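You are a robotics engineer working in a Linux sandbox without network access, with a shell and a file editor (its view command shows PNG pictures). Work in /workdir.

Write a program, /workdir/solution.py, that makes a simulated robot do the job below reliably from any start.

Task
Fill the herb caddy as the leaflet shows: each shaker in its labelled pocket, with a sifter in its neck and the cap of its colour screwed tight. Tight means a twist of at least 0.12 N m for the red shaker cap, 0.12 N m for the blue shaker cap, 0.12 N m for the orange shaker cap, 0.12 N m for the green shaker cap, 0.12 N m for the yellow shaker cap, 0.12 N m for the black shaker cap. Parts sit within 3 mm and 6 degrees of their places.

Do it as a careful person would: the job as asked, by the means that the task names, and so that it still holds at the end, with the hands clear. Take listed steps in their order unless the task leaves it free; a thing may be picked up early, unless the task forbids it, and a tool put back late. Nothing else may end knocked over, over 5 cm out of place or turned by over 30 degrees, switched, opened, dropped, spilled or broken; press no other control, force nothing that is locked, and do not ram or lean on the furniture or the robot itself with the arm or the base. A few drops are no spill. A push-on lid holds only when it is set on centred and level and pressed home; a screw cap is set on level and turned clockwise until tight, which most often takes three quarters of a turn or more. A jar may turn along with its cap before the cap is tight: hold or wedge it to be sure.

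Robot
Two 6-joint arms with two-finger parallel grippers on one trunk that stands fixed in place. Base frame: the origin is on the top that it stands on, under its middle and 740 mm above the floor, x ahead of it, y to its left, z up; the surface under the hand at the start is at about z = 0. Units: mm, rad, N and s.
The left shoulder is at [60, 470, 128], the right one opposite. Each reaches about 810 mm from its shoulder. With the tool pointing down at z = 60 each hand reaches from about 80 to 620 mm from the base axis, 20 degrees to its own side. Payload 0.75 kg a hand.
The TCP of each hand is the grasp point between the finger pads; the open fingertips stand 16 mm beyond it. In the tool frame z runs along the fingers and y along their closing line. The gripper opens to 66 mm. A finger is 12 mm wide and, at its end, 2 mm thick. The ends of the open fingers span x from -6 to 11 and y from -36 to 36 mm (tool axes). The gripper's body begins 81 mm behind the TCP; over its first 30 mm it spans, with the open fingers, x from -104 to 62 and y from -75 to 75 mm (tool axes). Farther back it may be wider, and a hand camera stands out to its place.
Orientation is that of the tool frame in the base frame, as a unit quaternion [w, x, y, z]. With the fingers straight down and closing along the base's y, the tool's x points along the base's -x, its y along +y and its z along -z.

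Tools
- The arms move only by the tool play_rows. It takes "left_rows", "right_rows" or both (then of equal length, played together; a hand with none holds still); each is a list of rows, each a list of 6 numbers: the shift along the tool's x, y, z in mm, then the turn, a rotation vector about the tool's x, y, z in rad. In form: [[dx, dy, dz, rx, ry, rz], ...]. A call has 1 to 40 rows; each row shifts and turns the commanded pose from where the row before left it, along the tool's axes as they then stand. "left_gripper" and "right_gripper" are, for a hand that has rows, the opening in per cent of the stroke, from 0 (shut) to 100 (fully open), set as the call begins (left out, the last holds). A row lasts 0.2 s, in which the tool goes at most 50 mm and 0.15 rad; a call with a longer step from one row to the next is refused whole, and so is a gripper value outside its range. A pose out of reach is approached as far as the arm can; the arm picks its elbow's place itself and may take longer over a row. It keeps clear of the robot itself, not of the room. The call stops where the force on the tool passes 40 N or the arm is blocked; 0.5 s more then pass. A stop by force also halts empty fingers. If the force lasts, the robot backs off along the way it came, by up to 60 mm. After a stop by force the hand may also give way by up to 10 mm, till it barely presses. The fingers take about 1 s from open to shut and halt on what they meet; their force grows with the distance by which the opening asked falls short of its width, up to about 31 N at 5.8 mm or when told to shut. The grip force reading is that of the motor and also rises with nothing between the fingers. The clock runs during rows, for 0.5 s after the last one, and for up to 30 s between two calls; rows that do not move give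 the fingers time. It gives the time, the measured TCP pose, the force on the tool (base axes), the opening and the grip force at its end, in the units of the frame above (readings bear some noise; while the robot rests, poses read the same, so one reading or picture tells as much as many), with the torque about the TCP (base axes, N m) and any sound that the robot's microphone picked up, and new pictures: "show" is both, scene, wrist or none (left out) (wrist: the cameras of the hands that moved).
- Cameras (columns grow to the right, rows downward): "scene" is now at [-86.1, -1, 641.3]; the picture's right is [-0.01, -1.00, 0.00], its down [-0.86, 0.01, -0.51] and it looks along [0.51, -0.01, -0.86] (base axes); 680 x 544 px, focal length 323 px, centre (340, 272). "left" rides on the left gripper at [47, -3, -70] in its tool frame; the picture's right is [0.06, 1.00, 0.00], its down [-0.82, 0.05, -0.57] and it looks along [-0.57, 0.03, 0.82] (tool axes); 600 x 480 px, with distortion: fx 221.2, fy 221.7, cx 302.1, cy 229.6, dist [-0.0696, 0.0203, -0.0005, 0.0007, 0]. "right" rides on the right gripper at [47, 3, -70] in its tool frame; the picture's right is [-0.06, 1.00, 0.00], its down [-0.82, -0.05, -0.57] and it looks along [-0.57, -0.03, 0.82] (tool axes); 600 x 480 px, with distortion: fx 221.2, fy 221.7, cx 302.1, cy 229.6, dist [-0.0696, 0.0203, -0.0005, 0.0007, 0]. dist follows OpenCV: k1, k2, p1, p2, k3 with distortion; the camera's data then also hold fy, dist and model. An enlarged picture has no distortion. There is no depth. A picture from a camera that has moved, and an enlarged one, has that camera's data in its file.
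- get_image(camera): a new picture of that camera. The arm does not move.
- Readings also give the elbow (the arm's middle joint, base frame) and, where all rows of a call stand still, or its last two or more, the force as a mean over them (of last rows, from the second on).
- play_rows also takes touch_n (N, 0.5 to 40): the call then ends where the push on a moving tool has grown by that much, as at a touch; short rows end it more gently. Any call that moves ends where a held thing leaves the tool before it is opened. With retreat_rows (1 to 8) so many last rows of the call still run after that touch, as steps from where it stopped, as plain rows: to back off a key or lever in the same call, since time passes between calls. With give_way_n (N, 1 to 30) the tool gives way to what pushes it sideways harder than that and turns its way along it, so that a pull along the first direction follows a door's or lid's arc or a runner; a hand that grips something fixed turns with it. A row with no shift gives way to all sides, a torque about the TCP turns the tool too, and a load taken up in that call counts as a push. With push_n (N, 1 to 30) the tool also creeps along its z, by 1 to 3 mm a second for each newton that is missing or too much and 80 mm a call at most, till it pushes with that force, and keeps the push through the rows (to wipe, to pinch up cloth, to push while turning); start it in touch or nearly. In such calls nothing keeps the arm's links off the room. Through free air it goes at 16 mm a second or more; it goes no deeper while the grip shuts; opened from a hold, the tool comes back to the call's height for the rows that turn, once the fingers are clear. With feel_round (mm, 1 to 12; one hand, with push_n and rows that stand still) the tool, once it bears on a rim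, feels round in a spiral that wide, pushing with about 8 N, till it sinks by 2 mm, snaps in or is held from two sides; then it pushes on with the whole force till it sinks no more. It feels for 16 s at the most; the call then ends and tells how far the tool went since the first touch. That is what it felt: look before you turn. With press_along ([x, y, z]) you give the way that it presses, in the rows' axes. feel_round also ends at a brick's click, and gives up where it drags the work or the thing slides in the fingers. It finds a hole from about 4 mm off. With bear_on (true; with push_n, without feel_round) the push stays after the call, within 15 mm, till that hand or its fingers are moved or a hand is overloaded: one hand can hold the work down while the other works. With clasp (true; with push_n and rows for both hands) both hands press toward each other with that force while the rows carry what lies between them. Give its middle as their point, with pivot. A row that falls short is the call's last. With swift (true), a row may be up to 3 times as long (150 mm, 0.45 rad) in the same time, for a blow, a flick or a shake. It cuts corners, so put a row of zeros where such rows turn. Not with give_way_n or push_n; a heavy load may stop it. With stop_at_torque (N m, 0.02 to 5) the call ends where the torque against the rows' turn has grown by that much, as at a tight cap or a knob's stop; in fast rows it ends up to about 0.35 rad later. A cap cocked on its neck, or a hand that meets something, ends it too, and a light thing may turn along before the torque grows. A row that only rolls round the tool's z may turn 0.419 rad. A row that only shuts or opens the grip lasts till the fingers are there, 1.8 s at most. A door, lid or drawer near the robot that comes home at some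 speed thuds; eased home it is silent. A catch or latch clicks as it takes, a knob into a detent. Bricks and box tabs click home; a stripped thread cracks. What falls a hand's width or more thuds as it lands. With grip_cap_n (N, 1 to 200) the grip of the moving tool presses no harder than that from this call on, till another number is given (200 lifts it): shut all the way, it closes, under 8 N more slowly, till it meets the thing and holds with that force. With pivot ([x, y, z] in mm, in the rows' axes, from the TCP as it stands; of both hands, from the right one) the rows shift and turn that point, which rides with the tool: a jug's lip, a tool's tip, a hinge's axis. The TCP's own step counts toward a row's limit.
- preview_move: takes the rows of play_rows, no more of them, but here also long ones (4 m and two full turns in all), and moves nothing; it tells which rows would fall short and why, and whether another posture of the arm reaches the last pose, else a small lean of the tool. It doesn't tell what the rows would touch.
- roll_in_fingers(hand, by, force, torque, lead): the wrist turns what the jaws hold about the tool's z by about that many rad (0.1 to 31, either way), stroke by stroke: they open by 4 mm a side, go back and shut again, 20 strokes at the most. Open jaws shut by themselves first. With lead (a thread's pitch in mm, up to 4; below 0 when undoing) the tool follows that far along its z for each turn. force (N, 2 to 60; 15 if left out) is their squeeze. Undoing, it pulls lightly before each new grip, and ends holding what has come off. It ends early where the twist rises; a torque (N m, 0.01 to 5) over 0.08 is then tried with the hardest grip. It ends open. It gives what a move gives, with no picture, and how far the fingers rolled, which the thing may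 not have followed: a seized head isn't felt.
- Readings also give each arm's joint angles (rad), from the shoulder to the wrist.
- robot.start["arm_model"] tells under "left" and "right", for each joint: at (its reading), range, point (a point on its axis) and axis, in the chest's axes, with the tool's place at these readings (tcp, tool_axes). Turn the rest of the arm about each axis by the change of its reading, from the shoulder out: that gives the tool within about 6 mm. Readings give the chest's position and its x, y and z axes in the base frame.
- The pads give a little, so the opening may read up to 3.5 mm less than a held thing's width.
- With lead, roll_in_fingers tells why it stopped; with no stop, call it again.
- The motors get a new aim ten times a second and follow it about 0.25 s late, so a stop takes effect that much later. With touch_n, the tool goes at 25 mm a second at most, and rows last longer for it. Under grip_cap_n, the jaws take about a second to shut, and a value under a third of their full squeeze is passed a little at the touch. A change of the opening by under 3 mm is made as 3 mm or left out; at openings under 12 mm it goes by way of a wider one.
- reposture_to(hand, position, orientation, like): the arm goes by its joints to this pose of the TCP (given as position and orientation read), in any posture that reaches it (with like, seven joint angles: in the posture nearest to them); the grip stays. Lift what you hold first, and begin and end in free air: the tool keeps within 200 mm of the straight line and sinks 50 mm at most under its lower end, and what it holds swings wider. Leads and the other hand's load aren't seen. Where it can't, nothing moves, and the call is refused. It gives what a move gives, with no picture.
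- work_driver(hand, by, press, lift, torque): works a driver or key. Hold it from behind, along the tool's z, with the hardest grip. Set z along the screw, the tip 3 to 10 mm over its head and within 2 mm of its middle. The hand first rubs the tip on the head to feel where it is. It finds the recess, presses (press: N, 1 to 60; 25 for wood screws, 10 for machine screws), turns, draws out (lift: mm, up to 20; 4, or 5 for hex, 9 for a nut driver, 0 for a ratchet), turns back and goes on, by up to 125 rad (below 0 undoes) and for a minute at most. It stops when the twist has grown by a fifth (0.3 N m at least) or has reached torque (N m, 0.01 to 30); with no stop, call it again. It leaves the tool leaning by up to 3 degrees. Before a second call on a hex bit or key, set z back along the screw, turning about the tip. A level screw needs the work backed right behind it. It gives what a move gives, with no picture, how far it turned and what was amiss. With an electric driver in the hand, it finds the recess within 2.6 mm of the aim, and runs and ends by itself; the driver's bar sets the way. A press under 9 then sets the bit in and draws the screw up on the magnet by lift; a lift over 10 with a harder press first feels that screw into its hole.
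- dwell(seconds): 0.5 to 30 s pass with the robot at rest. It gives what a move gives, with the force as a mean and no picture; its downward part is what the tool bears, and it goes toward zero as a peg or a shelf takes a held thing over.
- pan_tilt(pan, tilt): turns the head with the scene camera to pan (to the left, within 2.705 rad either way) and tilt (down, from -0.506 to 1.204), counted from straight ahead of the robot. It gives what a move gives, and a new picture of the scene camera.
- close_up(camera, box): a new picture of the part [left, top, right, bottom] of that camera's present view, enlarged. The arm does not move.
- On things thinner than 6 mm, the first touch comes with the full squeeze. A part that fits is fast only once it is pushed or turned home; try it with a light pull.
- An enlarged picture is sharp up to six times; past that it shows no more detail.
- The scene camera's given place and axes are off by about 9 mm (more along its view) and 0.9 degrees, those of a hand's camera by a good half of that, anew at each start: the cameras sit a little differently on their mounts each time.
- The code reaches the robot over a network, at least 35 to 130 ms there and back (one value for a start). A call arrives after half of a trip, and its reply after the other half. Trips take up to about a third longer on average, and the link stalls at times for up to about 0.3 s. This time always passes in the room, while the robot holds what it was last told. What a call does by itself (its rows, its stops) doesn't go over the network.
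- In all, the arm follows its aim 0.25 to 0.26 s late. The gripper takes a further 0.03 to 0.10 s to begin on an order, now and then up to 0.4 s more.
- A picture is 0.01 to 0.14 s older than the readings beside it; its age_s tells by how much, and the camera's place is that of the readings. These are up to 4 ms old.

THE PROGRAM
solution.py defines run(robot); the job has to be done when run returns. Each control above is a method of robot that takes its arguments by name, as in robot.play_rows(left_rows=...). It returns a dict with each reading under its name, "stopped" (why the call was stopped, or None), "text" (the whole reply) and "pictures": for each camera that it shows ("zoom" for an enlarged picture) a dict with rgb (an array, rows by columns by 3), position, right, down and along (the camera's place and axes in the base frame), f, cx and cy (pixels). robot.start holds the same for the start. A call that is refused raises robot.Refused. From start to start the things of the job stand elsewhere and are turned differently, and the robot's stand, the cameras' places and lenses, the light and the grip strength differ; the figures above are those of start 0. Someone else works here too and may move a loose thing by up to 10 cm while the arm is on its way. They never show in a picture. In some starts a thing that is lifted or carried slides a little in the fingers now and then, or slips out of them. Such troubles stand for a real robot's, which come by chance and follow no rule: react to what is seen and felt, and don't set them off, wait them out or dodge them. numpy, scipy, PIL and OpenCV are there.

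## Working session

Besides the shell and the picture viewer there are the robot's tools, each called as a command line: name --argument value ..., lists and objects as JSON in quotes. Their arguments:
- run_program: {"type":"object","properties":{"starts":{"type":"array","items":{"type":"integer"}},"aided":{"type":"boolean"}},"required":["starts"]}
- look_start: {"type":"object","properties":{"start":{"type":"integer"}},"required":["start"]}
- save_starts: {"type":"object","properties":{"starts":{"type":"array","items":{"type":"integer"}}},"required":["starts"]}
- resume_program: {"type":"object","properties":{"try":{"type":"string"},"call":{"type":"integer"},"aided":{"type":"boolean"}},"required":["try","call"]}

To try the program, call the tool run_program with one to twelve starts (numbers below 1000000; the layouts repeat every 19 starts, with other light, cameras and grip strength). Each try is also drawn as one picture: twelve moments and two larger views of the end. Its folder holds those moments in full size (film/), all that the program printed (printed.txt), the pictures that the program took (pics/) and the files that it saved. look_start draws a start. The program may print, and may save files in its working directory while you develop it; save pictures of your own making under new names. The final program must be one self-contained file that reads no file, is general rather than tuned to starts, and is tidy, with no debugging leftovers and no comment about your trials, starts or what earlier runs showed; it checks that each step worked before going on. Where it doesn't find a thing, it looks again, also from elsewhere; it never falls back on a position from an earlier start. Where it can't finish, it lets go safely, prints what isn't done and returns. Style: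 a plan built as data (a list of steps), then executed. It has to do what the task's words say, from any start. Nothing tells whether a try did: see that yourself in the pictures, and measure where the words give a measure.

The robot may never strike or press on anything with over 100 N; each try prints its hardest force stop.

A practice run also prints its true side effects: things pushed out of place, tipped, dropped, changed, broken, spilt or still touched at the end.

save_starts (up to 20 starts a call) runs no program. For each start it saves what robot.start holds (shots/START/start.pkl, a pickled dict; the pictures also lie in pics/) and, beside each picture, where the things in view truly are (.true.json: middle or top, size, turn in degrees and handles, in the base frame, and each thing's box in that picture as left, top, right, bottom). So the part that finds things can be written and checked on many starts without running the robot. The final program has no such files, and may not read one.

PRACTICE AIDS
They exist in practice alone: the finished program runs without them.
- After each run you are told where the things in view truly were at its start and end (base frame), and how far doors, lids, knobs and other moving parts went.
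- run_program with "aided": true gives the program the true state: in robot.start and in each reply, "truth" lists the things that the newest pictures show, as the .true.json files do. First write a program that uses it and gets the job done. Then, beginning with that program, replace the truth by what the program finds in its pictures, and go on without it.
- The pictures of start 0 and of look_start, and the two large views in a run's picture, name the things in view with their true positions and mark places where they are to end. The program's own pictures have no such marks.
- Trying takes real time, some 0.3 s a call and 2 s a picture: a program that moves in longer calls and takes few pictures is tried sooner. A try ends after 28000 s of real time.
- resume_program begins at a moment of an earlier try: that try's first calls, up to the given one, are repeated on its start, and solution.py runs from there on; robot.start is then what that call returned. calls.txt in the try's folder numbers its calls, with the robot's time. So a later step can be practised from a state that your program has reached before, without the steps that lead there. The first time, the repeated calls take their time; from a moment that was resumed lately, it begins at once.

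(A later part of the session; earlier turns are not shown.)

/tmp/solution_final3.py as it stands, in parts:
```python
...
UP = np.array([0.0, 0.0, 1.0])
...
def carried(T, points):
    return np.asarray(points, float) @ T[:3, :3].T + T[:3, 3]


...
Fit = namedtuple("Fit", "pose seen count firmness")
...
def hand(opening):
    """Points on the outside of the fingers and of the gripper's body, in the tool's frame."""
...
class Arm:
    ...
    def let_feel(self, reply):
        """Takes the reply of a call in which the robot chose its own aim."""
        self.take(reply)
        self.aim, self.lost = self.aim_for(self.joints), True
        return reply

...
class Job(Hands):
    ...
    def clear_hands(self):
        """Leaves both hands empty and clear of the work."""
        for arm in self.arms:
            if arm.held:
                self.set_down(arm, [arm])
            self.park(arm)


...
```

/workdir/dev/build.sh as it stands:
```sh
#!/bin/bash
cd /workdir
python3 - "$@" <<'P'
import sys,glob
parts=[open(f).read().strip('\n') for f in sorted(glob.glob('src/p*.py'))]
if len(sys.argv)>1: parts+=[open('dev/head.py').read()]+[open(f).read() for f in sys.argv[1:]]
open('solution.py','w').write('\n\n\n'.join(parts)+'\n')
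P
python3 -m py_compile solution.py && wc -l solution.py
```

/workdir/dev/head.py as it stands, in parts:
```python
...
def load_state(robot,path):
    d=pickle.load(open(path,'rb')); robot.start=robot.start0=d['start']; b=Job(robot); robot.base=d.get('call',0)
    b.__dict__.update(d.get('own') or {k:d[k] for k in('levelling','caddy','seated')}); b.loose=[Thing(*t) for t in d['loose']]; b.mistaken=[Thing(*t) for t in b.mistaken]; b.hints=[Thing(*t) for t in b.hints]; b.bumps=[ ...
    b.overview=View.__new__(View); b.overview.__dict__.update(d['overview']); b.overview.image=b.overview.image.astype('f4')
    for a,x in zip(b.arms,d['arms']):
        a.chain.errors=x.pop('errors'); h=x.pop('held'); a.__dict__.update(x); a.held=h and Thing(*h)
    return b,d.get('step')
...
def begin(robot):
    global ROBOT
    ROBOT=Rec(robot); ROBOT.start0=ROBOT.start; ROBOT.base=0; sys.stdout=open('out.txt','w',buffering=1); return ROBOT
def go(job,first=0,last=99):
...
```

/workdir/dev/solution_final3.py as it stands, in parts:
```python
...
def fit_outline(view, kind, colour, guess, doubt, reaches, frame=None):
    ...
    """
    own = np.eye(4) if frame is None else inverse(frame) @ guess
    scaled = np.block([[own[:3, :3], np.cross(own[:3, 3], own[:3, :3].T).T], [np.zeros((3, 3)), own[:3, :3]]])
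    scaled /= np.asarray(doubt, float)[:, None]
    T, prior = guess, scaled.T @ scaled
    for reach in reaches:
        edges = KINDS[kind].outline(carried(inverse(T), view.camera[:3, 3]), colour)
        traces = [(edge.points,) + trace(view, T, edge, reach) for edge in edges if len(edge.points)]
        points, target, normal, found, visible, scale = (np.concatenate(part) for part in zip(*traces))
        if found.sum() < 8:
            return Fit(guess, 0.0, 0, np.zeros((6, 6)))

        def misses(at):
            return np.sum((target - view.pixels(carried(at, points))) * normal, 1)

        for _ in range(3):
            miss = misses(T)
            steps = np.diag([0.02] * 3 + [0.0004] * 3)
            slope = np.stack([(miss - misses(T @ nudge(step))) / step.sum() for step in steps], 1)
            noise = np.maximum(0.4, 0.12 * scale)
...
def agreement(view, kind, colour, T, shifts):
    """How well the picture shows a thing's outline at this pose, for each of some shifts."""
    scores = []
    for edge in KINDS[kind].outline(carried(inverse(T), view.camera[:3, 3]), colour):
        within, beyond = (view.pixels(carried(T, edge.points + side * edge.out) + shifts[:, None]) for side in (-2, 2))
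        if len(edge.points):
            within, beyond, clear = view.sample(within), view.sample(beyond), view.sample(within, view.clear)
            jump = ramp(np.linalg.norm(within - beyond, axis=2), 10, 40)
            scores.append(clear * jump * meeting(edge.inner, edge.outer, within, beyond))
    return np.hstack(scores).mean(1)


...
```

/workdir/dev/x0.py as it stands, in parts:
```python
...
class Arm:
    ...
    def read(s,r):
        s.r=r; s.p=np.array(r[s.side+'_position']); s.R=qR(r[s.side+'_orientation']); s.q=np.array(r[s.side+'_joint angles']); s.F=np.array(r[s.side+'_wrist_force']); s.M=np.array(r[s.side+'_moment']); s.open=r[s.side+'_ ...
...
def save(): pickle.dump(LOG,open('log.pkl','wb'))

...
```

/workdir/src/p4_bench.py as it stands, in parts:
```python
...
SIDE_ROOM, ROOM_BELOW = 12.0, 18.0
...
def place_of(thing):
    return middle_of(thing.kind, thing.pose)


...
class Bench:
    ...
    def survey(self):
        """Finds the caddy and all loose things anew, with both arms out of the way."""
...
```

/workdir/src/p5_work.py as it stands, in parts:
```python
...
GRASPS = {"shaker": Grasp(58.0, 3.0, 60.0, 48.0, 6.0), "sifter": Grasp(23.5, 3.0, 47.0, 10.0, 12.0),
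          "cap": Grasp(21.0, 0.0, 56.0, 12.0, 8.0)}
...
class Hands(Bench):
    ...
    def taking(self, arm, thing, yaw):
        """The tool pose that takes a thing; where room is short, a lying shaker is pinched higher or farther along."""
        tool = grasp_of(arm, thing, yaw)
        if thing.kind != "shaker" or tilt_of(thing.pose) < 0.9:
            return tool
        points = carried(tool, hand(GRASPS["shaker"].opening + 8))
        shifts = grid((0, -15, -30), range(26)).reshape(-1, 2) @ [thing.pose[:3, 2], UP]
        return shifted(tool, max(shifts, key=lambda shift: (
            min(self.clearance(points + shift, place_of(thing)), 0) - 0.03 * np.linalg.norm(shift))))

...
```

```bash
cd /workdir; grep -c DROP runs/079_*/out.txt; for d in runs/079_*; do echo $d $(grep -c turning_place $d/out.txt); grep -h "^stand\|^FAILED\|^DONE\|!!" $d/out.txt | grep -v "has slipped" | cut -c1-170; done
```

```text
runs/079_start600/out.txt:6
runs/079_start601/out.txt:6
runs/079_start602/out.txt:6
runs/079_start603/out.txt:6
runs/079_start604/out.txt:6
runs/079_start605/out.txt:6
runs/079_start606/out.txt:6
runs/079_start607/out.txt:6
runs/079_start608/out.txt:5
runs/079_start609/out.txt:6
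runs/079_start610/out.txt:6
runs/079_start611/out.txt:6
runs/079_start600 3
stand the orange shaker in its pocket: the right arm was stopped: dev: the held thing left the tool
stand the orange shaker in its pocket: the shaker has slid down in the fingers
stand the green shaker in its pocket: the shaker has slid down in the fingers
DONE call 589 t 1082.5 real 1894
runs/079_start601 1
stand the orange shaker in its pocket: the shaker has slid down in the fingers
DONE call 480 t 713.1 real 996
runs/079_start602 2
stand the orange shaker in its pocket: the right arm was stopped: dev: the held thing left the tool
stand the green shaker in its pocket: the shaker has slid down in the fingers
stand the yellow shaker in its pocket: the shaker has slid down in the fingers
DONE call 511 t 815.3 real 1470
runs/079_start603 3
stand the blue shaker in its pocket: the part has gone from under the hand
stand the yellow shaker in its pocket: the shaker has slid down in the fingers
DONE call 623 t 1311.5 real 2105
runs/079_start604 3
stand the red shaker in its pocket: the shaker has slid down in the fingers
stand the green shaker in its pocket: the left arm was stopped: dev: the held thing left the tool
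stand the green shaker in its pocket: the shaker has slid down in the fingers
stand the blue shaker in its pocket: the part is not where it was
DONE call 562 t 932.1 real 1454
runs/079_start605 2
    !! 157 stopped in row 6 (right hand): the held thing left the tool; the commanded pose is now the measured one []
stand the blue shaker in its pocket: the shaker has slid down in the fingers
stand the black shaker in its pocket: something is in the way to the shaker
stand the black shaker in its pocket: something is in the way to the shaker
DONE call 582 t 1036.1 real 1777
runs/079_start606 4
stand the black shaker in its pocket: the shaker has slid down in the fingers
DONE call 551 t 916.4 real 1432
runs/079_start607 3
stand the green shaker in its pocket: the shaker has slid down in the fingers
stand the blue shaker in its pocket: the shaker has slid down in the fingers
    !! 359 stopped in row 7 (left hand): the held thing left the tool; the commanded pose is now the measured one []
stand the black shaker in its pocket: the shaker has slid down in the fingers
DONE call 624 t 1220.7 real 2016
runs/079_start608 3
stand the orange shaker in its pocket: the shaker has slid down in the fingers
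stand the blue shaker in its pocket: the shaker has slid down in the fingers
    !! 362 stopped in row 6 (left hand): the held thing left the tool; the commanded pose is now the measured one []
DONE call 467 t 774.2 real 1210
runs/079_start609 3
stand the orange shaker in its pocket: the part has gone from under the hand
stand the green shaker in its pocket: the shaker has slid down in the fingers
DONE call 578 t 1032.0 real 1934
runs/079_start610 2
stand the red shaker in its pocket: the shaker has slid down in the fingers
stand the blue shaker in its pocket: not enough values to unpack (expected 6, got 0)
stand the yellow shaker in its pocket: not enough values to unpack (expected 6, got 0)
stand the yellow shaker in its pocket: the shaker has slid down in the fingers
DONE call 533 t 822.9 real 1273
runs/079_start611 2
stand the red shaker in its pocket: the shaker has slid down in the fingers
stand the blue shaker in its pocket: the shaker has slid down in the fingers
    !! 301 stopped in row 8 (left hand): the held thing left the tool; the commanded pose is now the measured one []
DONE call 427 t 694.8 real 1119
```

```bash
cd /workdir && grep -n -B12 "not enough" runs/079_start610/out.txt | cut -c1-200; echo; grep -n -B28 -A25 "something is in the way" runs/079_start605/out.txt | cut -c1-230; tail -2 runs/079_start60[37]/calls.txt
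```

```text
135-    dip ('6.8', '[-0.3 -0.6 -4.7]', [-3.2, -4.5, 2.4]) #315-316
136-    lower (True, '[-0.2  0.1 -1.  -0.4  0.1]', 'r432') #311-316
137-      see shaker green w10 [-0.4  0.4 -0.2  0.   0.1  0.5] s0.70 n77 #321
138-    confirm [ 0.5  0.4 -0.2] y-89.6 t0.1 #319-321
139-STEP 7 stand the blue shaker in its pocket call 321 t 531.3 real 882
140-      see shaker blue w20 [-3.2  0.7  0.7 -0.  -0.   0.5] s0.91 n67 #326
141-    examine ('[402.9 189.4  40.5]', 'slant 0') #325-326
142-      see shaker blue w8 [ 0.  -0.1 -0.  -0.1 -0.  -1. ] s0.89 n63 #328
143-      see shaker blue w8 [-0.1 -0.6 -2.2  0.1  0.1  0.6] s0.77 n48 #333
144-    check_held [ 3.4 -0.2 61.4] y-90.6 t0.4 p-0 #332-333
145-    pick ('left', 'shaker', 'blue', '[406.1 188.7   2.8] y11.2 t0.1', 41.4) #321-333
146-    check_caddy [-2.1  0.6 -0.4 -0. ] #335-336
147:stand the blue shaker in its pocket: not enough values to unpack (expected 6, got 0)
--
179-    dip ('2.8', '[ 0.1  0.2 -2.2]', [1.2, 1.5, 1.4]) #408-409
180-    lower (True, '[ 0.5  0.3 -2.4  0.2 -0.1]', 'r542') #403-409
181-      see shaker black w10 [ 1.3  0.6 -1.9 -0.  -0.1 -0.6] s0.81 n90 #414
182-    confirm [ 0.5 -1.4 -1.9] y-0.6 t0.1 #412-414
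183-STEP 9 stand the yellow shaker in its pocket call 414 t 664.3 real 1098
184-      see shaker yellow w20 NONE #419
185-        tipped [-5.5 -0.1 -0.4 -0.   0.   0.9] s0.84 n63
186-    examine ('[393.5 332.5  39.2]', 'slant 0') #418-419
187-      see shaker yellow w8 [-0.1  0.2  0.9  0.  -0.  -0.1] s0.87 n61 #421
188-      see shaker yellow w8 [-1.8  0.2 -9.3 -0.1  2.9 -0.5] s0.64 n52 #426
189-    check_held [ 5.2  0.2 67.2] y-89.5 t2.7 p-3 #425-426
190-      see shaker yellow w8 [-2.5 -1.3  1.9 -0.1  0.1 -3.3] s0.82 n58 #431
191:stand the yellow shaker in its pocket: not enough values to unpack (expected 6, got 0)

133-      see shaker blue w8 [-1.6 -1.9 -9.  -0.7  1.1 -2.8] s0.72 n71 #335
134-    check_held [ 2.  -0.3 86. ] y-177.3 t0.6 p0 #334-335
135-    dip ('10.8', '[ 0.1  0.1 -7.8]', [-3.4, 5.0, -1.3]) #344-345
136-    dip ('5.1', '[ 0.1 -0.5 -1. ]', [-1.4, 1.2, 0.4]) #345-346
137-    dip ('6.5', '[ 0.3  0.1 -5.3]', [-6.1, 10.5, -3.7]) #346-347
138-    dip ('4.7', '[-0.1  0.  -1.3]', [-2.9, 6.9, 2.5]) #348-349
139-    lower (True, '[ 0.5 -1.   0.4  0.1  0. ]', 'r544') #335-349
140-      see shaker blue w10 [ 0.4 -0.1 -0.1 -0.   0.  -0.7] s0.56 n62 #354
141-    confirm [ 0.   0.4 -0.1] y179.2 t0.1 #352-354
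142-STEP 8 stand the black shaker in its pocket call 354 t 518.2 real 728
143-      see shaker black w20 [-5.1  0.6  1.7  0.1  0.1 -0. ] s0.88 n100 #359
144-    examine ('[ 454.  -238.2   39.2]', 'slant 0') #358-359
145-      see shaker black w8 [0.1 0.3 0.1 0.1 0.1 0.4] s0.87 n97 #361
146-      see shaker black w8 [ 0.3  0.2  0.3  0.   0.1 -0.3] s0.85 n69 #366
147-    check_held [ 2.3 -0.2 58.3] y-179.7 t0.1 p0 #365-366
148-    pick ('right', 'shaker', 'black', '[ 459.  -238.7    0.4] y3.2 t0.2', 41.4) #354-366
149-DROP shaker black [ 277.  -111.1   33.4] gap 62 #369
150-stand the black shaker in its pocket: the part has slipped from the fingers
151-    gather ([('shaker', 'black')], [('shaker', 'black', '[241.8 -65.8  16.5]', 89)]) #383-383
152-    survey ([('shaker', 'black')], []) #377-383
153-      see shaker black w20 NONE #386
154-        fallen [('[238.8 -62.5  21.9]', '90 s0.73 n69'), ('[238.8 -62.4  21.5]', '90 s0.71 n67')]
155-    examine ('[238.8 -62.5  21.9]', 'slant 90') #385-386
156-    search [] #383-386
157-      see shaker black w20 NONE #391
158-        fallen [('[240.7 -67.9  21.4]', '89 s0.64 n54'), ('[240.7 -67.9  21.4]', '89 s0.62 n53')]
159-    examine ('[240.7 -67.9  21.4]', 'slant 89') #390-391
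160-      see shaker black w8 [ 0.3 -0.   0.4  0.1  0.2  0.1] s0.67 n53 #393
161:stand the black shaker in its pocket: something is in the way to the shaker
162-    gather ([('shaker', 'black')], [('shaker', 'black', '[242.4 -66.   15.7]', 89)]) #406-406
163-    survey ([('shaker', 'black')], []) #400-406
164-      see shaker black w20 NONE #409
165-        fallen [('[238.6 -62.6  21.2]', '90 s0.77 n72'), ('[238.6 -62.6  21.3]', '90 s0.75 n72')]
166-    examine ('[238.6 -62.6  21.2]', 'slant 90') #408-409
167-    search [] #406-409
168-      see shaker black w20 NONE #414
169-        fallen [('[240.5 -68.3  21.7]', '92 s0.62 n51'), ('[241.1 -67.7  21.6]', '89 s0.60 n51')]
170-    examine ('[240.5 -68.3  21.7]', 'slant 92') #413-414
171-      see shaker black w8 [ 0.3  0.2 -1.7  4.6 -2.  -0.4] s0.67 n53 #416
172:stand the black shaker in its pocket: something is in the way to the shaker
173-    gather ([('shaker', 'black')], [('shaker', 'black', '[242.  -65.9  16.1]', 89)]) #429-429
174-    survey ([('shaker', 'black')], []) #423-429
175-      see shaker black w20 NONE #432
176-        fallen [('[239.3 -62.6  21.4]', '90 s0.74 n71'), ('[238.9 -62.8  21.3]', '90 s0.73 n70')]
177-    examine ('[239.3 -62.6  21.4]', 'slant 90') #431-432
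178-    search [] #429-432
179-      see shaker black w20 NONE #437
180-        fallen [('[240.9 -67.6  21.6]', '92 s0.72 n69'), ('[241.5 -66.6  22.5]', '89 s0.74 n61')]
181-    examine ('[240.9 -67.6  21.6]', 'slant 92') #436-437
182-      see shaker black w8 [-1.3  1.5 -5.1  6.9  5.6 -0.5] s0.61 n63 #440
183-        tipped [-1.1  1.3 -4.7  6.6  4.4 -0.6] s0.65 n66
184-      see shaker black w8 [-6.6  7.9 -9.5 14.  10.8  0.5] s0.63 n59 #447
185-    check_held [10.5  0.9 20.4] y-0.4 t65.7 p-66 #446-447
186-    pick ('left', 'shaker', 'black', '[261.2 -92.4  21.1] y126.3 t89.6', 41.4) #432-447
187-    turning_place (array([105., 150.,   0.]), -3.002410841502668) #447-447
188-      see shaker black w8 [-10.   -1.9  -9.8  -2.8  17.6   0.3] s0.63 n59 #451
189-    check_held [10.4  0.5 20.5] y-0.2 t65.5 p-66 #450-451
190-    touch_down ('[107.3 149.3  21.2]', 'slant 90', 'pitch -66', '[ 2.3 -0.9 -0.9  0.3  0.1 -0.5]') #452-454
191-      see shaker black w8 [ 9.8  0.7 -0.1  0.3  1.5 -0.6] s0.67 n53 #461
192-    check_held [47.9  0.7 42.6] y0.7 t48.6 p-49 #460-461
193-    touch_down ('[106.8 149.3  37.1]', 'slant 0', 'pitch -49', '[ 1.8 -0.8  0.6  0.2  0.   0.5]') #462-464
194-    set_down [106.8 149.    0. ] y-172.0 t0.0 #447-467
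195-      see shaker black w20 [ 2.3  1.2  1.9 -0.1 -0.1 -0.1] s0.86 n95 #470
196-    examine ('[109.1 150.3  38.9]', 'slant 0') #469-470
197-      see shaker black w8 [ 0.1 -0.   0.4 -0.1  0.1  0.2] s0.87 n97 #472tail: option used in invalid context -- 2
```

```bash
cd /workdir && sed -n 147,150p runs/079_start610/out.txt | cut -c1-200; sed -n 191,196p runs/079_start610/out.txt | cut -c1-200; awk '$1>=388 && $1<=401 || $1>=411 && $1<=424 || $1>=436 && $1<=447' runs/079_start605/moves.txt | cut -c1-170; for n in 603 607; do tail -n 3 runs/079_start$n/calls.txt; done; python3 - <<'P'
import glob,json,re
from PIL import Image
d='runs/079_start605/'
calls=[l.split() for l in open(d+'calls.txt') if l[0].isdigit()]
pc=[int(c[0]) for c in calls if c[3] in('get_image','close_up')]
fs=sorted(glob.glob(d+'pics/*.png'),key=lambda f:int(f.split('/')[-1].split('_')[0]))[3:]
print(len(pc),len(fs))
m=dict(zip(pc,fs))
W=Image.new('RGB',(1600,640))
for i,n in enumerate([381,386,391,393,416,437,440,447]):
    if n in m:
        im=Image.open(m[n]).convert('RGB'); im.thumbnail((400,320)); W.paste(im,((i%4)*400,(i//4)*320))
W.save('/tmp/m605.png')
P
```

```text
stand the blue shaker in its pocket: not enough values to unpack (expected 6, got 0)
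DROP shaker blue [356.5  58.1  58.3] gap -43 #341
stand the blue shaker in its pocket: the part has slipped from the fingers
    gather ([('shaker', 'blue')], [('shaker', 'blue', '[354.7  56.3  52.8]', 1)]) #355-355
stand the yellow shaker in its pocket: not enough values to unpack (expected 6, got 0)
    gather ([], []) #448-448
    survey ([], []) #442-448
      see shaker yellow w8 [ 0.  -4.1  0.8 -6.7  0.4 -0.8] s0.82 n37 #453
    check_held [-2.9  0.  57.9] y-89.2 t7.3 p7 #452-453
    touch_down ('[171.6 -41.2  37.3]', 'slant 1', 'pitch 7', '[ 1.5 -0.9  5.3 -0.7 -0.1 -0. ]') #453-455
388 616.0 play right 21 {} [297.3, -401.2, 223.7] q7 -0.01 F [4.6, 1.4, 1.6] Mz 0.02 op 60.4 0.0  
389 617.1 repo left 0 {} [295.5, 393.5, 227.0] q7 -0.014 F [-0.6, 0.1, 0.0] Mz 0.02 op 61.2 0.1  
390 621.7 play left 20 {'left_gripper': 90.9090909090909} [226.7, -52.2, 136.4] q7 0.314 F [-5.4, 15.0, -4.4] Mz 0.02 op 61.2 0.1  
392 639.2 play left 3 {'left_gripper': 90.9090909090909} [231.5, -58.0, 70.3] q7 0.309 F [0.7, -2.5, 3.3] Mz -0.01 op 61.2 0.0  
394 641.3 play left 6 {} [232.5, -59.6, 53.8] q7 0.325 F [-0.8, 1.8, 24.9] Mz 0.23 op 61.6 1.7  
395 642.2 play right 2 {} [295.5, -400.9, 223.4] q7 -0.005 F [-0.7, 1.1, 0.5] Mz 0.0 op 60.4 0.1  
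396 643.0 play right 1 {'right_gripper': 100.0} [295.6, -401.1, 223.4] q7 -0.005 F [0.0, -0.4, 0.1] Mz 0.01 op 66.1 0.1  
397 644.0 play right 2 {} [295.6, -401.1, 223.4] q7 -0.005 F [1.1, 1.0, 0.2] Mz 0.05 op 66.1 0.1  
398 644.9 play left 2 {} [232.9, -59.5, 53.9] q7 0.326 F [1.8, -7.0, 5.0] Mz 0.09 op 61.2 0.5  
399 645.9 play left 1 {'left_gripper': 100.0} [231.1, -60.2, 54.2] q7 0.326 F [1.3, -7.7, 3.1] Mz 0.04 op 66.1 0.1  
400 647.7 play left 6 {} [232.7, -59.4, 129.2] q7 0.319 F [4.0, -12.1, 0.7] Mz -0.04 op 66.1 0.1  
401 648.5 repo left 0 {} [232.7, -59.6, 129.4] q7 0.319 F [-0.3, 1.1, 0.3] Mz 0.02 op 66.1 0.1  
411 707.2 play right 21 {} [297.4, -401.7, 223.4] q7 -0.007 F [5.6, 1.8, 2.8] Mz -0.02 op 60.0 0.2  
412 708.4 repo left 0 {} [295.8, 394.0, 220.0] q7 -0.016 F [-3.1, 1.3, -1.7] Mz -0.03 op 66.1 0.0  
413 713.0 play left 20 {'left_gripper': 90.9090909090909} [228.9, -51.9, 130.9] q7 0.304 F [-6.2, 16.9, -3.7] Mz -0.02 op 60.0 0.1  
415 730.0 play left 3 {'left_gripper': 90.9090909090909} [231.2, -58.5, 69.9] q7 0.305 F [-0.1, -1.5, 3.2] Mz -0.05 op 60.0 0.1  
417 731.8 play left 5 {} [231.3, -58.8, 53.8] q7 0.326 F [-2.5, 5.1, 28.9] Mz 0.32 op 60.8 1.8  
418 732.8 play right 2 {} [295.2, -402.3, 222.7] q7 -0.007 F [-3.0, -1.3, -2.1] Mz 0.05 op 60.0 0.0  
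419 733.8 play right 1 {'right_gripper': 100.0} [295.4, -402.2, 222.7] q7 -0.007 F [-2.6, -1.1, -1.2] Mz 0.04 op 66.1 0.1  
420 734.7 play right 2 {} [295.7, -402.1, 222.8] q7 -0.005 F [2.5, 0.8, 2.3] Mz -0.02 op 66.1 0.1  
421 735.7 play left 2 {} [231.7, -58.6, 53.9] q7 0.328 F [-0.3, 0.5, 5.4] Mz 0.06 op 60.0 0.3  
422 736.7 play left 1 {'left_gripper': 100.0} [229.4, -60.2, 54.1] q7 0.325 F [2.4, -9.8, 9.6] Mz 0.02 op 66.1 0.1  
423 738.7 play left 6 {} [230.5, -61.1, 127.5] q7 0.318 F [-0.1, 2.4, -4.5] Mz 0.05 op 66.1 0.1  
424 739.4 repo left 0 {} [230.8, -62.1, 127.5] q7 0.309 F [-1.1, 3.6, -0.4] Mz 0.0 op 66.1 0.1  
436 806.9 play left 37 {'left_gripper': 90.9090909090909} [226.8, -46.3, 128.0] q7 -2.834 F [-5.2, 15.0, -4.3] Mz -0.02 op 60.0 0.0  
438 817.0 repo left 0 {} [227.1, -47.3, 128.2] q7 -2.836 F [-0.6, 1.2, 0.7] Mz 0.05 op 60.0 0.1  
439 818.7 play left 6 {'left_gripper': 90.9090909090909} [248.3, -75.4, 66.2] q7 -2.855 F [-5.0, 14.8, -1.6] Mz 0.0 op 60.0 0.1  
441 820.0 play left 2 {} [246.9, -75.5, 67.9] q7 -2.857 F [0.8, -2.0, 0.9] Mz -0.01 op 60.0 0.1  
442 820.9 play left 2 {} [245.6, -75.6, 65.6] q7 -2.859 F [0.1, -0.6, 0.0] Mz 0.02 op 60.0 0.1  
443 822.5 play left 5 {} [244.0, -76.1, 30.8] q7 -2.859 F [-1.3, 1.4, 3.9] Mz -0.07 op 60.0 0.0  
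444 824.2 play left 1 {'left_gripper': 0.0} [243.4, -73.9, 24.9] q7 -2.861 F [-6.3, 15.7, 0.5] Mz -0.01 op 41.4 29.8  
445 825.3 play left 3 {} [243.1, -72.9, 31.3] q7 -2.861 F [7.3, -19.9, -2.0] Mz -0.01 op 41.4 29.3  
446 826.1 repo left 0 {} [243.0, -72.9, 31.0] q7 -2.861 F [0.8, -1.8, -0.1] Mz 0.0 op 41.4 29.8  
623 1311.8 s close_up
624 1312.7 s reposture_to
625 1318.6 s play_rows
624 1220.9 s close_up
625 1221.8 s reposture_to
626 1226.0 s play_rows
145 145
```

View /tmp/m605.png

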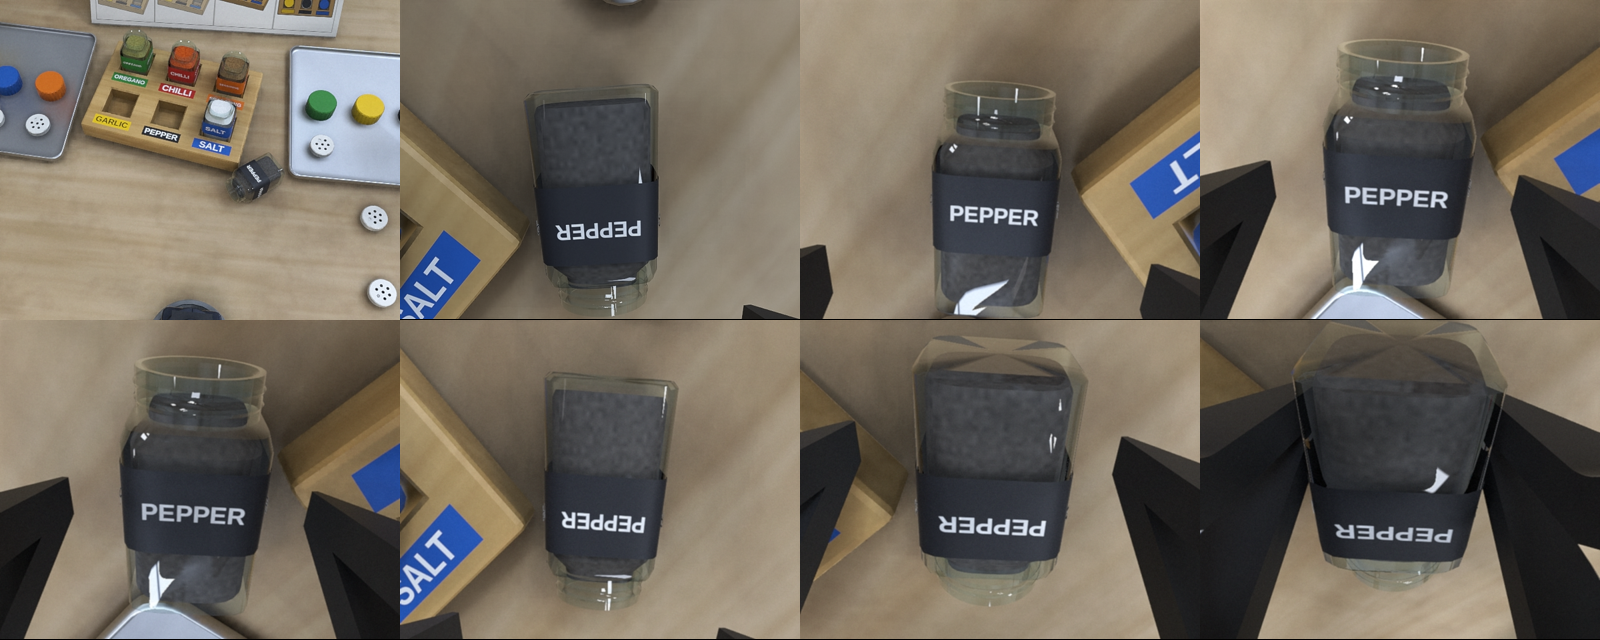

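```bash
cd /workdir && python3 - <<'P'
import glob
def sub(old,new):
    hits=[f for f in glob.glob('src/p*.py') if old in open(f).read()]
    assert len(hits)==1,(old,hits); s=open(hits[0]).read(); assert s.count(old)==1
    open(hits[0],'w').write(s.replace(old,new))
sub('''        points = carried(tool, hand(GRASPS["shaker"].opening + 8))
''','''        # The hand counts as raised, so that room is kept beside it but none under it.
        points = carried(tool, hand(GRASPS["shaker"].opening)) + SIDE_ROOM * UP
''')
sub('''place_of(thing)), 0) - 0.03 *''','''place_of(thing)), SIDE_ROOM) - 0.03 *''')
sub('''        points, target, normal, found, visible, scale = (np.concatenate(part) for part in zip(*traces))
        if found.sum() < 8:
            return Fit(guess, 0.0, 0, np.zeros((6, 6)))
''','''        if sum(found.sum() for *_, found, _, _ in traces) < 8:
            return Fit(guess, 0.0, 0, np.zeros((6, 6)))
        points, target, normal, found, visible, scale = (np.concatenate(part) for part in zip(*traces))
''')
sub('''for each of some shifts."""
    scores = []
''','''for each of some shifts."""
    scores = [np.zeros((len(shifts), 1))]
''')
P
cat > dev/z15.py <<'P'
def run(robot):
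    reply=robot.start; robot=begin(robot)
    n,state,last={1318:(603,'end',16),1226:(607,'end',16),647:(605,'08',9),172:(515,None,5)}[int(reply['time']+.05)]
    job,first=load_state(robot,'/workdir/runs/079_start%d/state_%s.pkl'%(n,state) if state else '/workdir/runs/077_start515/state_end.pkl')
    r=robot.dwell(seconds=0.5)
    for arm in job.arms: arm.let_feel({**r,'stopped':None})
    if state!='end': job.survey()
    go(job,first,last)
    job.clear_hands()
P
dev/build.sh dev/z15.py; sed -n 400,401p runs/079_start605/calls.txt
```

```text
2401 solution.py
400 647.7 s play_rows
401 648.5 s reposture_to
```

resume_program --try "079_start605" --call 400

```text
start 605: the program ran to its end; ended at 811 s after 74 calls; force stops 0; side effects: none; picture: runs/080_start605/film.png
truly, at the start (base frame, mm): bamboo herb caddy middle [385.0, 29.0, 17.0], turned -101.0 degrees; garlic shaker middle [452.0, 396.0, 41.0], turned -98.0 degrees; white sifter middle [306.0, 403.0, 11.0], turned -93.0 degrees; oregano shaker middle [448.0, 324.0, 41.0], turned -89.0 degrees; white sifter middle [302.0, 331.0, 11.0], turned -93.0 degrees; salt shaker middle [445.0, 252.0, 41.0], turned -85.0 degrees; white sifter middle [299.0, 259.0, 11.0], turned -93.0 degrees; chilli shaker middle [453.0, -169.0, 41.0], turned -95.0 degrees; white sifter middle [307.0, -169.0, 11.0], turned -90.0 degrees; pepper shaker middle [453.0, -241.0, 41.0], turned -86.0 degrees; white sifter middle [199.0, -240.0, 7.0], turned -3.0 degrees; seasoning shaker middle [453.0, -313.0, 41.0], turned -82.0 degrees; white sifter middle [93.0, -243.0, 7.0], turned 10.0 degrees; red shaker cap middle [379.0, 400.0, 15.0], turned -93.0 degrees; blue shaker cap middle [375.0, 328.0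, 15.0], turned -93.0 degrees; orange shaker cap middle [372.0, 256.0, 15.0], turned -93.0 degrees
truly, at the end (base frame, mm): bamboo herb caddy middle [357.0, 57.0, 17.0], turned -100.0 degrees; garlic shaker middle [452.0, 396.0, 41.0], turned -98.0 degrees; white sifter middle [306.0, 403.0, 11.0], turned -93.0 degrees; oregano shaker middle [419.0, 122.0, 49.0], turned 80.0 degrees; white sifter middle [302.0, 331.0, 11.0], turned -93.0 degrees; salt shaker middle [313.0, -13.0, 49.0], turned -11.0 degrees; white sifter middle [299.0, 259.0, 11.0], turned -93.0 degrees; chilli shaker middle [406.0, 48.0, 49.0], turned -100.0 degrees; white sifter middle [307.0, -169.0, 11.0], turned -90.0 degrees; pepper shaker middle [326.0, 62.0, 49.0], turned 80.0 degrees; white sifter middle [199.0, -240.0, 7.0], turned -3.0 degrees; seasoning shaker middle [393.0, -27.0, 49.0], turned -10.0 degrees; white sifter middle [93.0, -243.0, 7.0], turned 10.0 degrees; red shaker cap middle [379.0, 400.0, 15.0], turned -93.0 degrees; blue shaker cap middle [375.0, 328.0, 15.0], turned -93.0 degrees; orange shaker cap middle [372.0, 256.0, 15.0], turned -93.0 degrees
```

resume_program --try "076_start515" --call 103

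```text
start 515: the program ran to its end; ended at 304 s after 69 calls; force stops 0; side effects: none; picture: runs/081_start515/film.png
truly, at the start (base frame, mm): bamboo herb caddy middle [330.0, -21.0, 17.0], turned 95.0 degrees; garlic shaker middle [394.0, 333.0, 41.0], turned -91.0 degrees; white sifter middle [248.0, 324.0, 11.0], turned -86.0 degrees; oregano shaker middle [398.0, 261.0, 41.0], turned -82.0 degrees; white sifter middle [252.0, 252.0, 11.0], turned -86.0 degrees; salt shaker middle [403.0, 189.0, 41.0], turned -78.0 degrees; white sifter middle [257.0, 181.0, 11.0], turned -86.0 degrees; chilli shaker middle [400.0, -230.0, 41.0], turned -96.0 degrees; white sifter middle [254.0, -229.0, 11.0], turned -91.0 degrees; pepper shaker middle [400.0, -302.0, 41.0], turned -87.0 degrees; white sifter middle [108.0, -336.0, 7.0], turned -40.0 degrees; seasoning shaker middle [399.0, -374.0, 41.0], turned -83.0 degrees; white sifter middle [179.0, -395.0, 7.0], turned -80.0 degrees; red shaker cap middle [321.0, 329.0, 15.0], turned -86.0 degrees; blue shaker cap middle [325.0, 257.0, 15.0], turned -86.0 degrees; orange shaker cap middle [330.0, 185.0, 15.0], turned -86.0 degrees
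truly, at the end (base frame, mm): bamboo herb caddy middle [331.0, -21.0, 17.0], turned 95.0 degrees; garlic shaker middle [394.0, 333.0, 41.0], turned -91.0 degrees; white sifter middle [248.0, 324.0, 11.0], turned -86.0 degrees; oregano shaker middle [398.0, 261.0, 41.0], turned -82.0 degrees; white sifter middle [252.0, 252.0, 11.0], turned -86.0 degrees; salt shaker middle [403.0, 189.0, 41.0], turned -78.0 degrees; white sifter middle [257.0, 181.0, 11.0], turned -86.0 degrees; chilli shaker middle [400.0, -230.0, 41.0], turned -96.0 degrees; white sifter middle [254.0, -229.0, 11.0], turned -91.0 degrees; pepper shaker middle [400.0, -302.0, 41.0], turned -87.0 degrees; white sifter middle [108.0, -336.0, 7.0], turned -40.0 degrees; seasoning shaker middle [275.0, 50.0, 49.0], turned 94.0 degrees; white sifter middle [179.0, -395.0, 7.0], turned -80.0 degrees; red shaker cap middle [321.0, 329.0, 15.0], turned -86.0 degrees; blue shaker cap middle [325.0, 257.0, 15.0], turned -86.0 degrees; orange shaker cap middle [330.0, 185.0, 15.0], turned -86.0 degrees
```

resume_program --try "079_start603" --call 625

```text
start 603: the program ran to its end; ended at 1676 s after 258 calls; force stops 0; side effects: none; picture: runs/082_start603/film.png
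truly, at the start (base frame, mm): bamboo herb caddy middle [292.0, 27.0, 17.0], turned -66.0 degrees; garlic shaker middle [394.0, 392.0, 41.0], turned -95.0 degrees; white sifter middle [248.0, 392.0, 11.0], turned -90.0 degrees; oregano shaker middle [394.0, 320.0, 41.0], turned -86.0 degrees; white sifter middle [248.0, 320.0, 11.0], turned -90.0 degrees; salt shaker middle [394.0, 248.0, 41.0], turned -82.0 degrees; white sifter middle [248.0, 248.0, 11.0], turned -90.0 degrees; chilli shaker middle [394.0, -178.0, 41.0], turned -95.0 degrees; white sifter middle [248.0, -178.0, 11.0], turned -90.0 degrees; pepper shaker middle [394.0, -250.0, 41.0], turned -86.0 degrees; white sifter middle [170.0, -339.0, 7.0], turned 5.0 degrees; seasoning shaker middle [394.0, -322.0, 41.0], turned -82.0 degrees; white sifter middle [256.0, -342.0, 11.0], turned 165.0 degrees; red shaker cap middle [321.0, 392.0, 15.0], turned -90.0 degrees; blue shaker cap middle [321.0, 320.0, 15.0], turned -90.0 degrees; orange shaker cap middle [321.0, 248.0, 15.0], turned -90.0 degrees
truly, at the end (base frame, mm): bamboo herb caddy middle [292.0, 27.0, 17.0], turned -66.0 degrees; garlic shaker middle [232.0, 84.0, 49.0], turned 114.0 degrees; white sifter middle [263.0, 14.0, 87.0], turned -179.0 degrees; oregano shaker middle [306.0, 117.0, 49.0], turned -66.0 degrees; white sifter middle [305.0, 117.0, 87.0], turned 16.0 degrees; salt shaker middle [294.0, -55.0, 49.0], turned 114.0 degrees; white sifter middle [338.0, 47.0, 87.0], turned -44.0 degrees; chilli shaker middle [338.0, 48.0, 49.0], turned -156.0 degrees; white sifter middle [232.0, 85.0, 87.0], turned -15.0 degrees; pepper shaker middle [263.0, 14.0, 49.0], turned 23.0 degrees; white sifter middle [295.0, -54.0, 87.0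], turned -89.0 degrees; seasoning shaker middle [368.0, -21.0, 49.0], turned -66.0 degrees; white sifter middle [368.0, -21.0, 87.0], turned 48.0 degrees; red shaker cap middle [321.0, 392.0, 15.0], turned -90.0 degrees; blue shaker cap middle [321.0, 320.0, 15.0], turned -90.0 degrees; orange shaker cap middle [321.0, 248.0, 15.0], turned -90.0 degrees
```

resume_program --try "079_start607" --call 626

```text
start 607: the program ran to its end; ended at 1915 s after 396 calls; force stops 0; side effects: none; picture: runs/083_start607/film.png
truly, at the start (base frame, mm): bamboo herb caddy middle [291.0, 53.0, 17.0], turned -177.0 degrees; garlic shaker middle [400.0, 363.0, 41.0], turned -95.0 degrees; white sifter middle [254.0, 362.0, 11.0], turned -90.0 degrees; oregano shaker middle [400.0, 291.0, 41.0], turned -86.0 degrees; white sifter middle [254.0, 290.0, 11.0], turned -90.0 degrees; salt shaker middle [400.0, 219.0, 41.0], turned -82.0 degrees; white sifter middle [254.0, 218.0, 11.0], turned -90.0 degrees; chilli shaker middle [394.0, -178.0, 41.0], turned -95.0 degrees; white sifter middle [248.0, -178.0, 11.0], turned -90.0 degrees; pepper shaker middle [394.0, -250.0, 41.0], turned -86.0 degrees; white sifter middle [156.0, -257.0, 7.0], turned -126.0 degrees; seasoning shaker middle [394.0, -322.0, 41.0], turned -82.0 degrees; white sifter middle [217.0, -308.0, 11.0], turned 16.0 degrees; red shaker cap middle [327.0, 362.0, 15.0], turned -90.0 degrees; blue shaker cap middle [327.0, 290.0, 15.0], turned -90.0 degrees; orange shaker cap middle [327.0, 218.0, 15.0], turned -90.0 degrees
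truly, at the end (base frame, mm): bamboo herb caddy middle [282.0, 65.0, 17.0], turned -177.0 degrees; garlic shaker middle [356.0, 102.0, 49.0], turned 2.0 degrees; white sifter middle [362.0, 18.0, 87.0], turned -90.0 degrees; oregano shaker middle [362.0, 19.0, 49.0], turned 3.0 degrees; white sifter middle [285.0, 14.0, 87.0], turned -75.0 degrees; salt shaker middle [205.0, 91.0, 49.0], turned -87.0 degrees; white sifter middle [357.0, 101.0, 87.0], turned -165.0 degrees; chilli shaker middle [285.0, 14.0, 49.0], turned -86.0 degrees; white sifter middle [210.0, 10.0, 87.0], turned -15.0 degrees; pepper shaker middle [280.0, 97.0, 49.0], turned 93.0 degrees; white sifter middle [205.0, 91.0, 87.0], turned 149.0 degrees; seasoning shaker middle [209.0, 10.0, 49.0], turned 3.0 degrees; white sifter middle [281.0, 97.0, 87.0], turned -90.0 degrees; red shaker cap middle [327.0, 363.0, 15.0], turned -90.0 degrees; blue shaker cap middle [330.0, 319.0, 15.0], turned -86.0 degrees; orange shaker cap middle [353.0, 197.0, 15.0], turned -94.0 degrees
```

```bash
cd /workdir; for d in runs/08[0-3]*; do echo "== $d"; grep -h "^STEP\|^stand\|^put\|^FAILED\|^DONE\|!!\| pick \| search \|survey" $d/out.txt | cut -c1-190; done
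```

```text
== runs/080_start605
    survey ([('shaker', 'black')], []) #1-7
STEP 8 stand the black shaker in its pocket call 361 t 654.6 real 0
    search [] #7-13
    pick ('left', 'shaker', 'black', '[261.  -92.3  21.4] y126.2 t89.9', 39.5) #13-27
    pick ('left', 'shaker', 'black', '[103.6 149.7   0. ] y7.2 t0.0', 41.4) #47-57
DONE call 426 t 806.2 real 130
== runs/081_start515
    survey ([('shaker', 'orange')], []) #1-5
STEP 4 stand the orange shaker in its pocket call 63 t 173.2 real 0
    search [] #5-13
    pick ('left', 'shaker', 'orange', '[209.5   9.8  21.8] y88.2 t89.2', 39.7) #13-22
    pick ('left', 'shaker', 'orange', '[ 60.1 179.7   0. ] y-0.5 t0.0', 41.2) #41-51
DONE call 125 t 295.0 real 105
== runs/082_start603
STEP 10 put a sifter in the orange shaker call 624 t 1319.8 real 0
    search [] #1-10
    pick ('right', 'sifter', None, '[ 254.7 -347.5    2.2] y44.6 t0.1', 34.0) #10-21
STEP 11 put a sifter in the red shaker call 661 t 1380.7 real 63
    pick ('left', 'sifter', None, '[251.9 244.2   2.2] y29.1 t0.1', 34.0) #38-52
STEP 12 put a sifter in the green shaker call 691 t 1415.3 real 96
    pick ('left', 'sifter', None, '[252.6 316.4   2.1] y28.9 t0.0', 34.0) #68-79
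STEP 13 put a sifter in the blue shaker call 720 t 1447.2 real 129
    pick ('right', 'sifter', None, '[ 167.2 -341.9    1.2] y4.9 t0.0', 34.0) #97-110
STEP 14 put a sifter in the black shaker call 751 t 1486.0 real 168
    pick ('left', 'sifter', None, '[253.4 388.7   1.9] y29.4 t0.0', 34.0) #128-142
STEP 15 put a sifter in the yellow shaker call 787 t 1529.4 real 211
    pick ('right', 'sifter', None, '[ -57.3 -218.2   17. ] y56.1 t0.4', 34.0) #164-179
    pick ('right', 'sifter', None, '[  45.2 -241.1    0. ] y-108.4 t0.0', 34.0) #209-220
    pick ('left', 'sifter', None, '[154.  -68.2   0. ] y-149.7 t0.0', 34.0) #228-241
DONE call 879 t 1666.9 real 327
== runs/083_start607
STEP 10 put a sifter in the orange shaker call 625 t 1227.2 real 0
    pick ('right', 'sifter', None, '[ 253.8 -184.1    0.8] y29.8 t0.1', 33.8) #1-16
STEP 11 put a sifter in the red shaker call 655 t 1259.6 real 41
    pick ('left', 'sifter', None, '[246.2 287.6   1.7] y21.4 t0.1', 34.2) #31-43
STEP 12 put a sifter in the green shaker call 687 t 1296.9 real 91
    pick ('left', 'sifter', None, '[258.2 358.    1.8] y30.2 t0.1', 34.2) #63-75
STEP 13 put a sifter in the blue shaker call 715 t 1325.8 real 132
    pick ('right', 'sifter', None, '[ 159.6 -261.8    0.2] y53.6 t0.1', 33.8) #91-103
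    pick ('left', 'sifter', None, '[135.4 -87.8   0. ] y60.2 t0.0', 33.8) #111-130
STEP 14 put a sifter in the black shaker call 771 t 1394.3 real 213
    pick ('right', 'sifter', None, '[ 222.7 -314.4    1.4] y15.1 t0.0', 33.8) #147-160
    pick ('left', 'sifter', None, '[135.8 -89.2   0. ] y104.8 t0.0', 33.8) #169-187
STEP 15 put a sifter in the yellow shaker call 826 t 1469.2 real 290
put a sifter in the yellow shaker: the sifter had to be taken out of a gap first
    survey ([('sifter', None)], []) #221-227
    search [] #227-249
put a sifter in the yellow shaker: the part has gone from under the hand
    survey ([('cap', 'black'), ('sifter', None)], []) #259-265
    search [] #265-292
put a sifter in the yellow shaker: the sifter had to be taken out of a gap first
    survey ([('cap', 'black'), ('sifter', None)], []) #310-316
    search [] #316-337
    pick ('left', 'sifter', None, '[ 19.2 144.9  16.1] y169.9 t89.6', 33.8) #337-346
    pick ('left', 'sifter', None, '[ 30.  226.5   0. ] y153.0 t0.0', 34.2) #365-378
DONE call 1018 t 1909.1 real 849
```

```bash
cd /workdir && dev/build.sh && awk 'length>120' solution.py; grep -n "open(\|pickle\|truth" solution.py; cp solution.py dev/solution_final4.py; rm -rf /tmp/src_ctx_l1; cp -r src /tmp/src_ctx_l1; md5sum solution.py; diff dev/solution_final3.py solution.py
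```

```text
2273 solution.py
a666ccbbe7ff1a598cdffb94326470d3  solution.py
488,489c488
<         points, target, normal, found, visible, scale = (np.concatenate(part) for part in zip(*traces))
<         if found.sum() < 8:
---
>         if sum(found.sum() for *_, found, _, _ in traces) < 8:
490a490
>         points, target, normal, found, visible, scale = (np.concatenate(part) for part in zip(*traces))
685c685
<     scores = []
---
>     scores = [np.zeros((len(shifts), 1))]
1645a1646,1656
>     def taking(self, arm, thing, yaw):
>         """The tool pose that takes a thing; where room is short, a lying shaker is pinched higher or farther along."""
>         tool = grasp_of(arm, thing, yaw)
>         if thing.kind != "shaker" or tilt_of(thing.pose) < 0.9:
>             return tool
>         # The hand counts as raised, so that room is kept beside it but none under it.
>         points = carried(tool, hand(GRASPS["shaker"].opening)) + SIDE_ROOM * UP
>         shifts = grid((0, -15, -30), range(26)).reshape(-1, 2) @ [thing.pose[:3, 2], UP]
>         return shifted(tool, max(shifts, key=lambda shift: (
>             min(self.clearance(points + shift, place_of(thing)), SIDE_ROOM) - 0.03 * np.linalg.norm(shift))))
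> 
1647a1659
>             tool = self.taking(arm, thing, yaw)
1649c1661
<             return self.merit(arm, grasp_of(arm, thing, yaw), GRASPS[thing.kind].opening, place_of(thing)) - 60 * rough
---
>             return self.merit(arm, tool, GRASPS[thing.kind].opening, place_of(thing)) - 60 * rough
1670c1682
<         tool = grasp_of(arm, thing, yaw)
---
>         tool = self.taking(arm, thing, yaw)
1680c1692
<         tool = grasp_of(arm, thing, yaw)
---
>         tool = self.taking(arm, thing, yaw)
```

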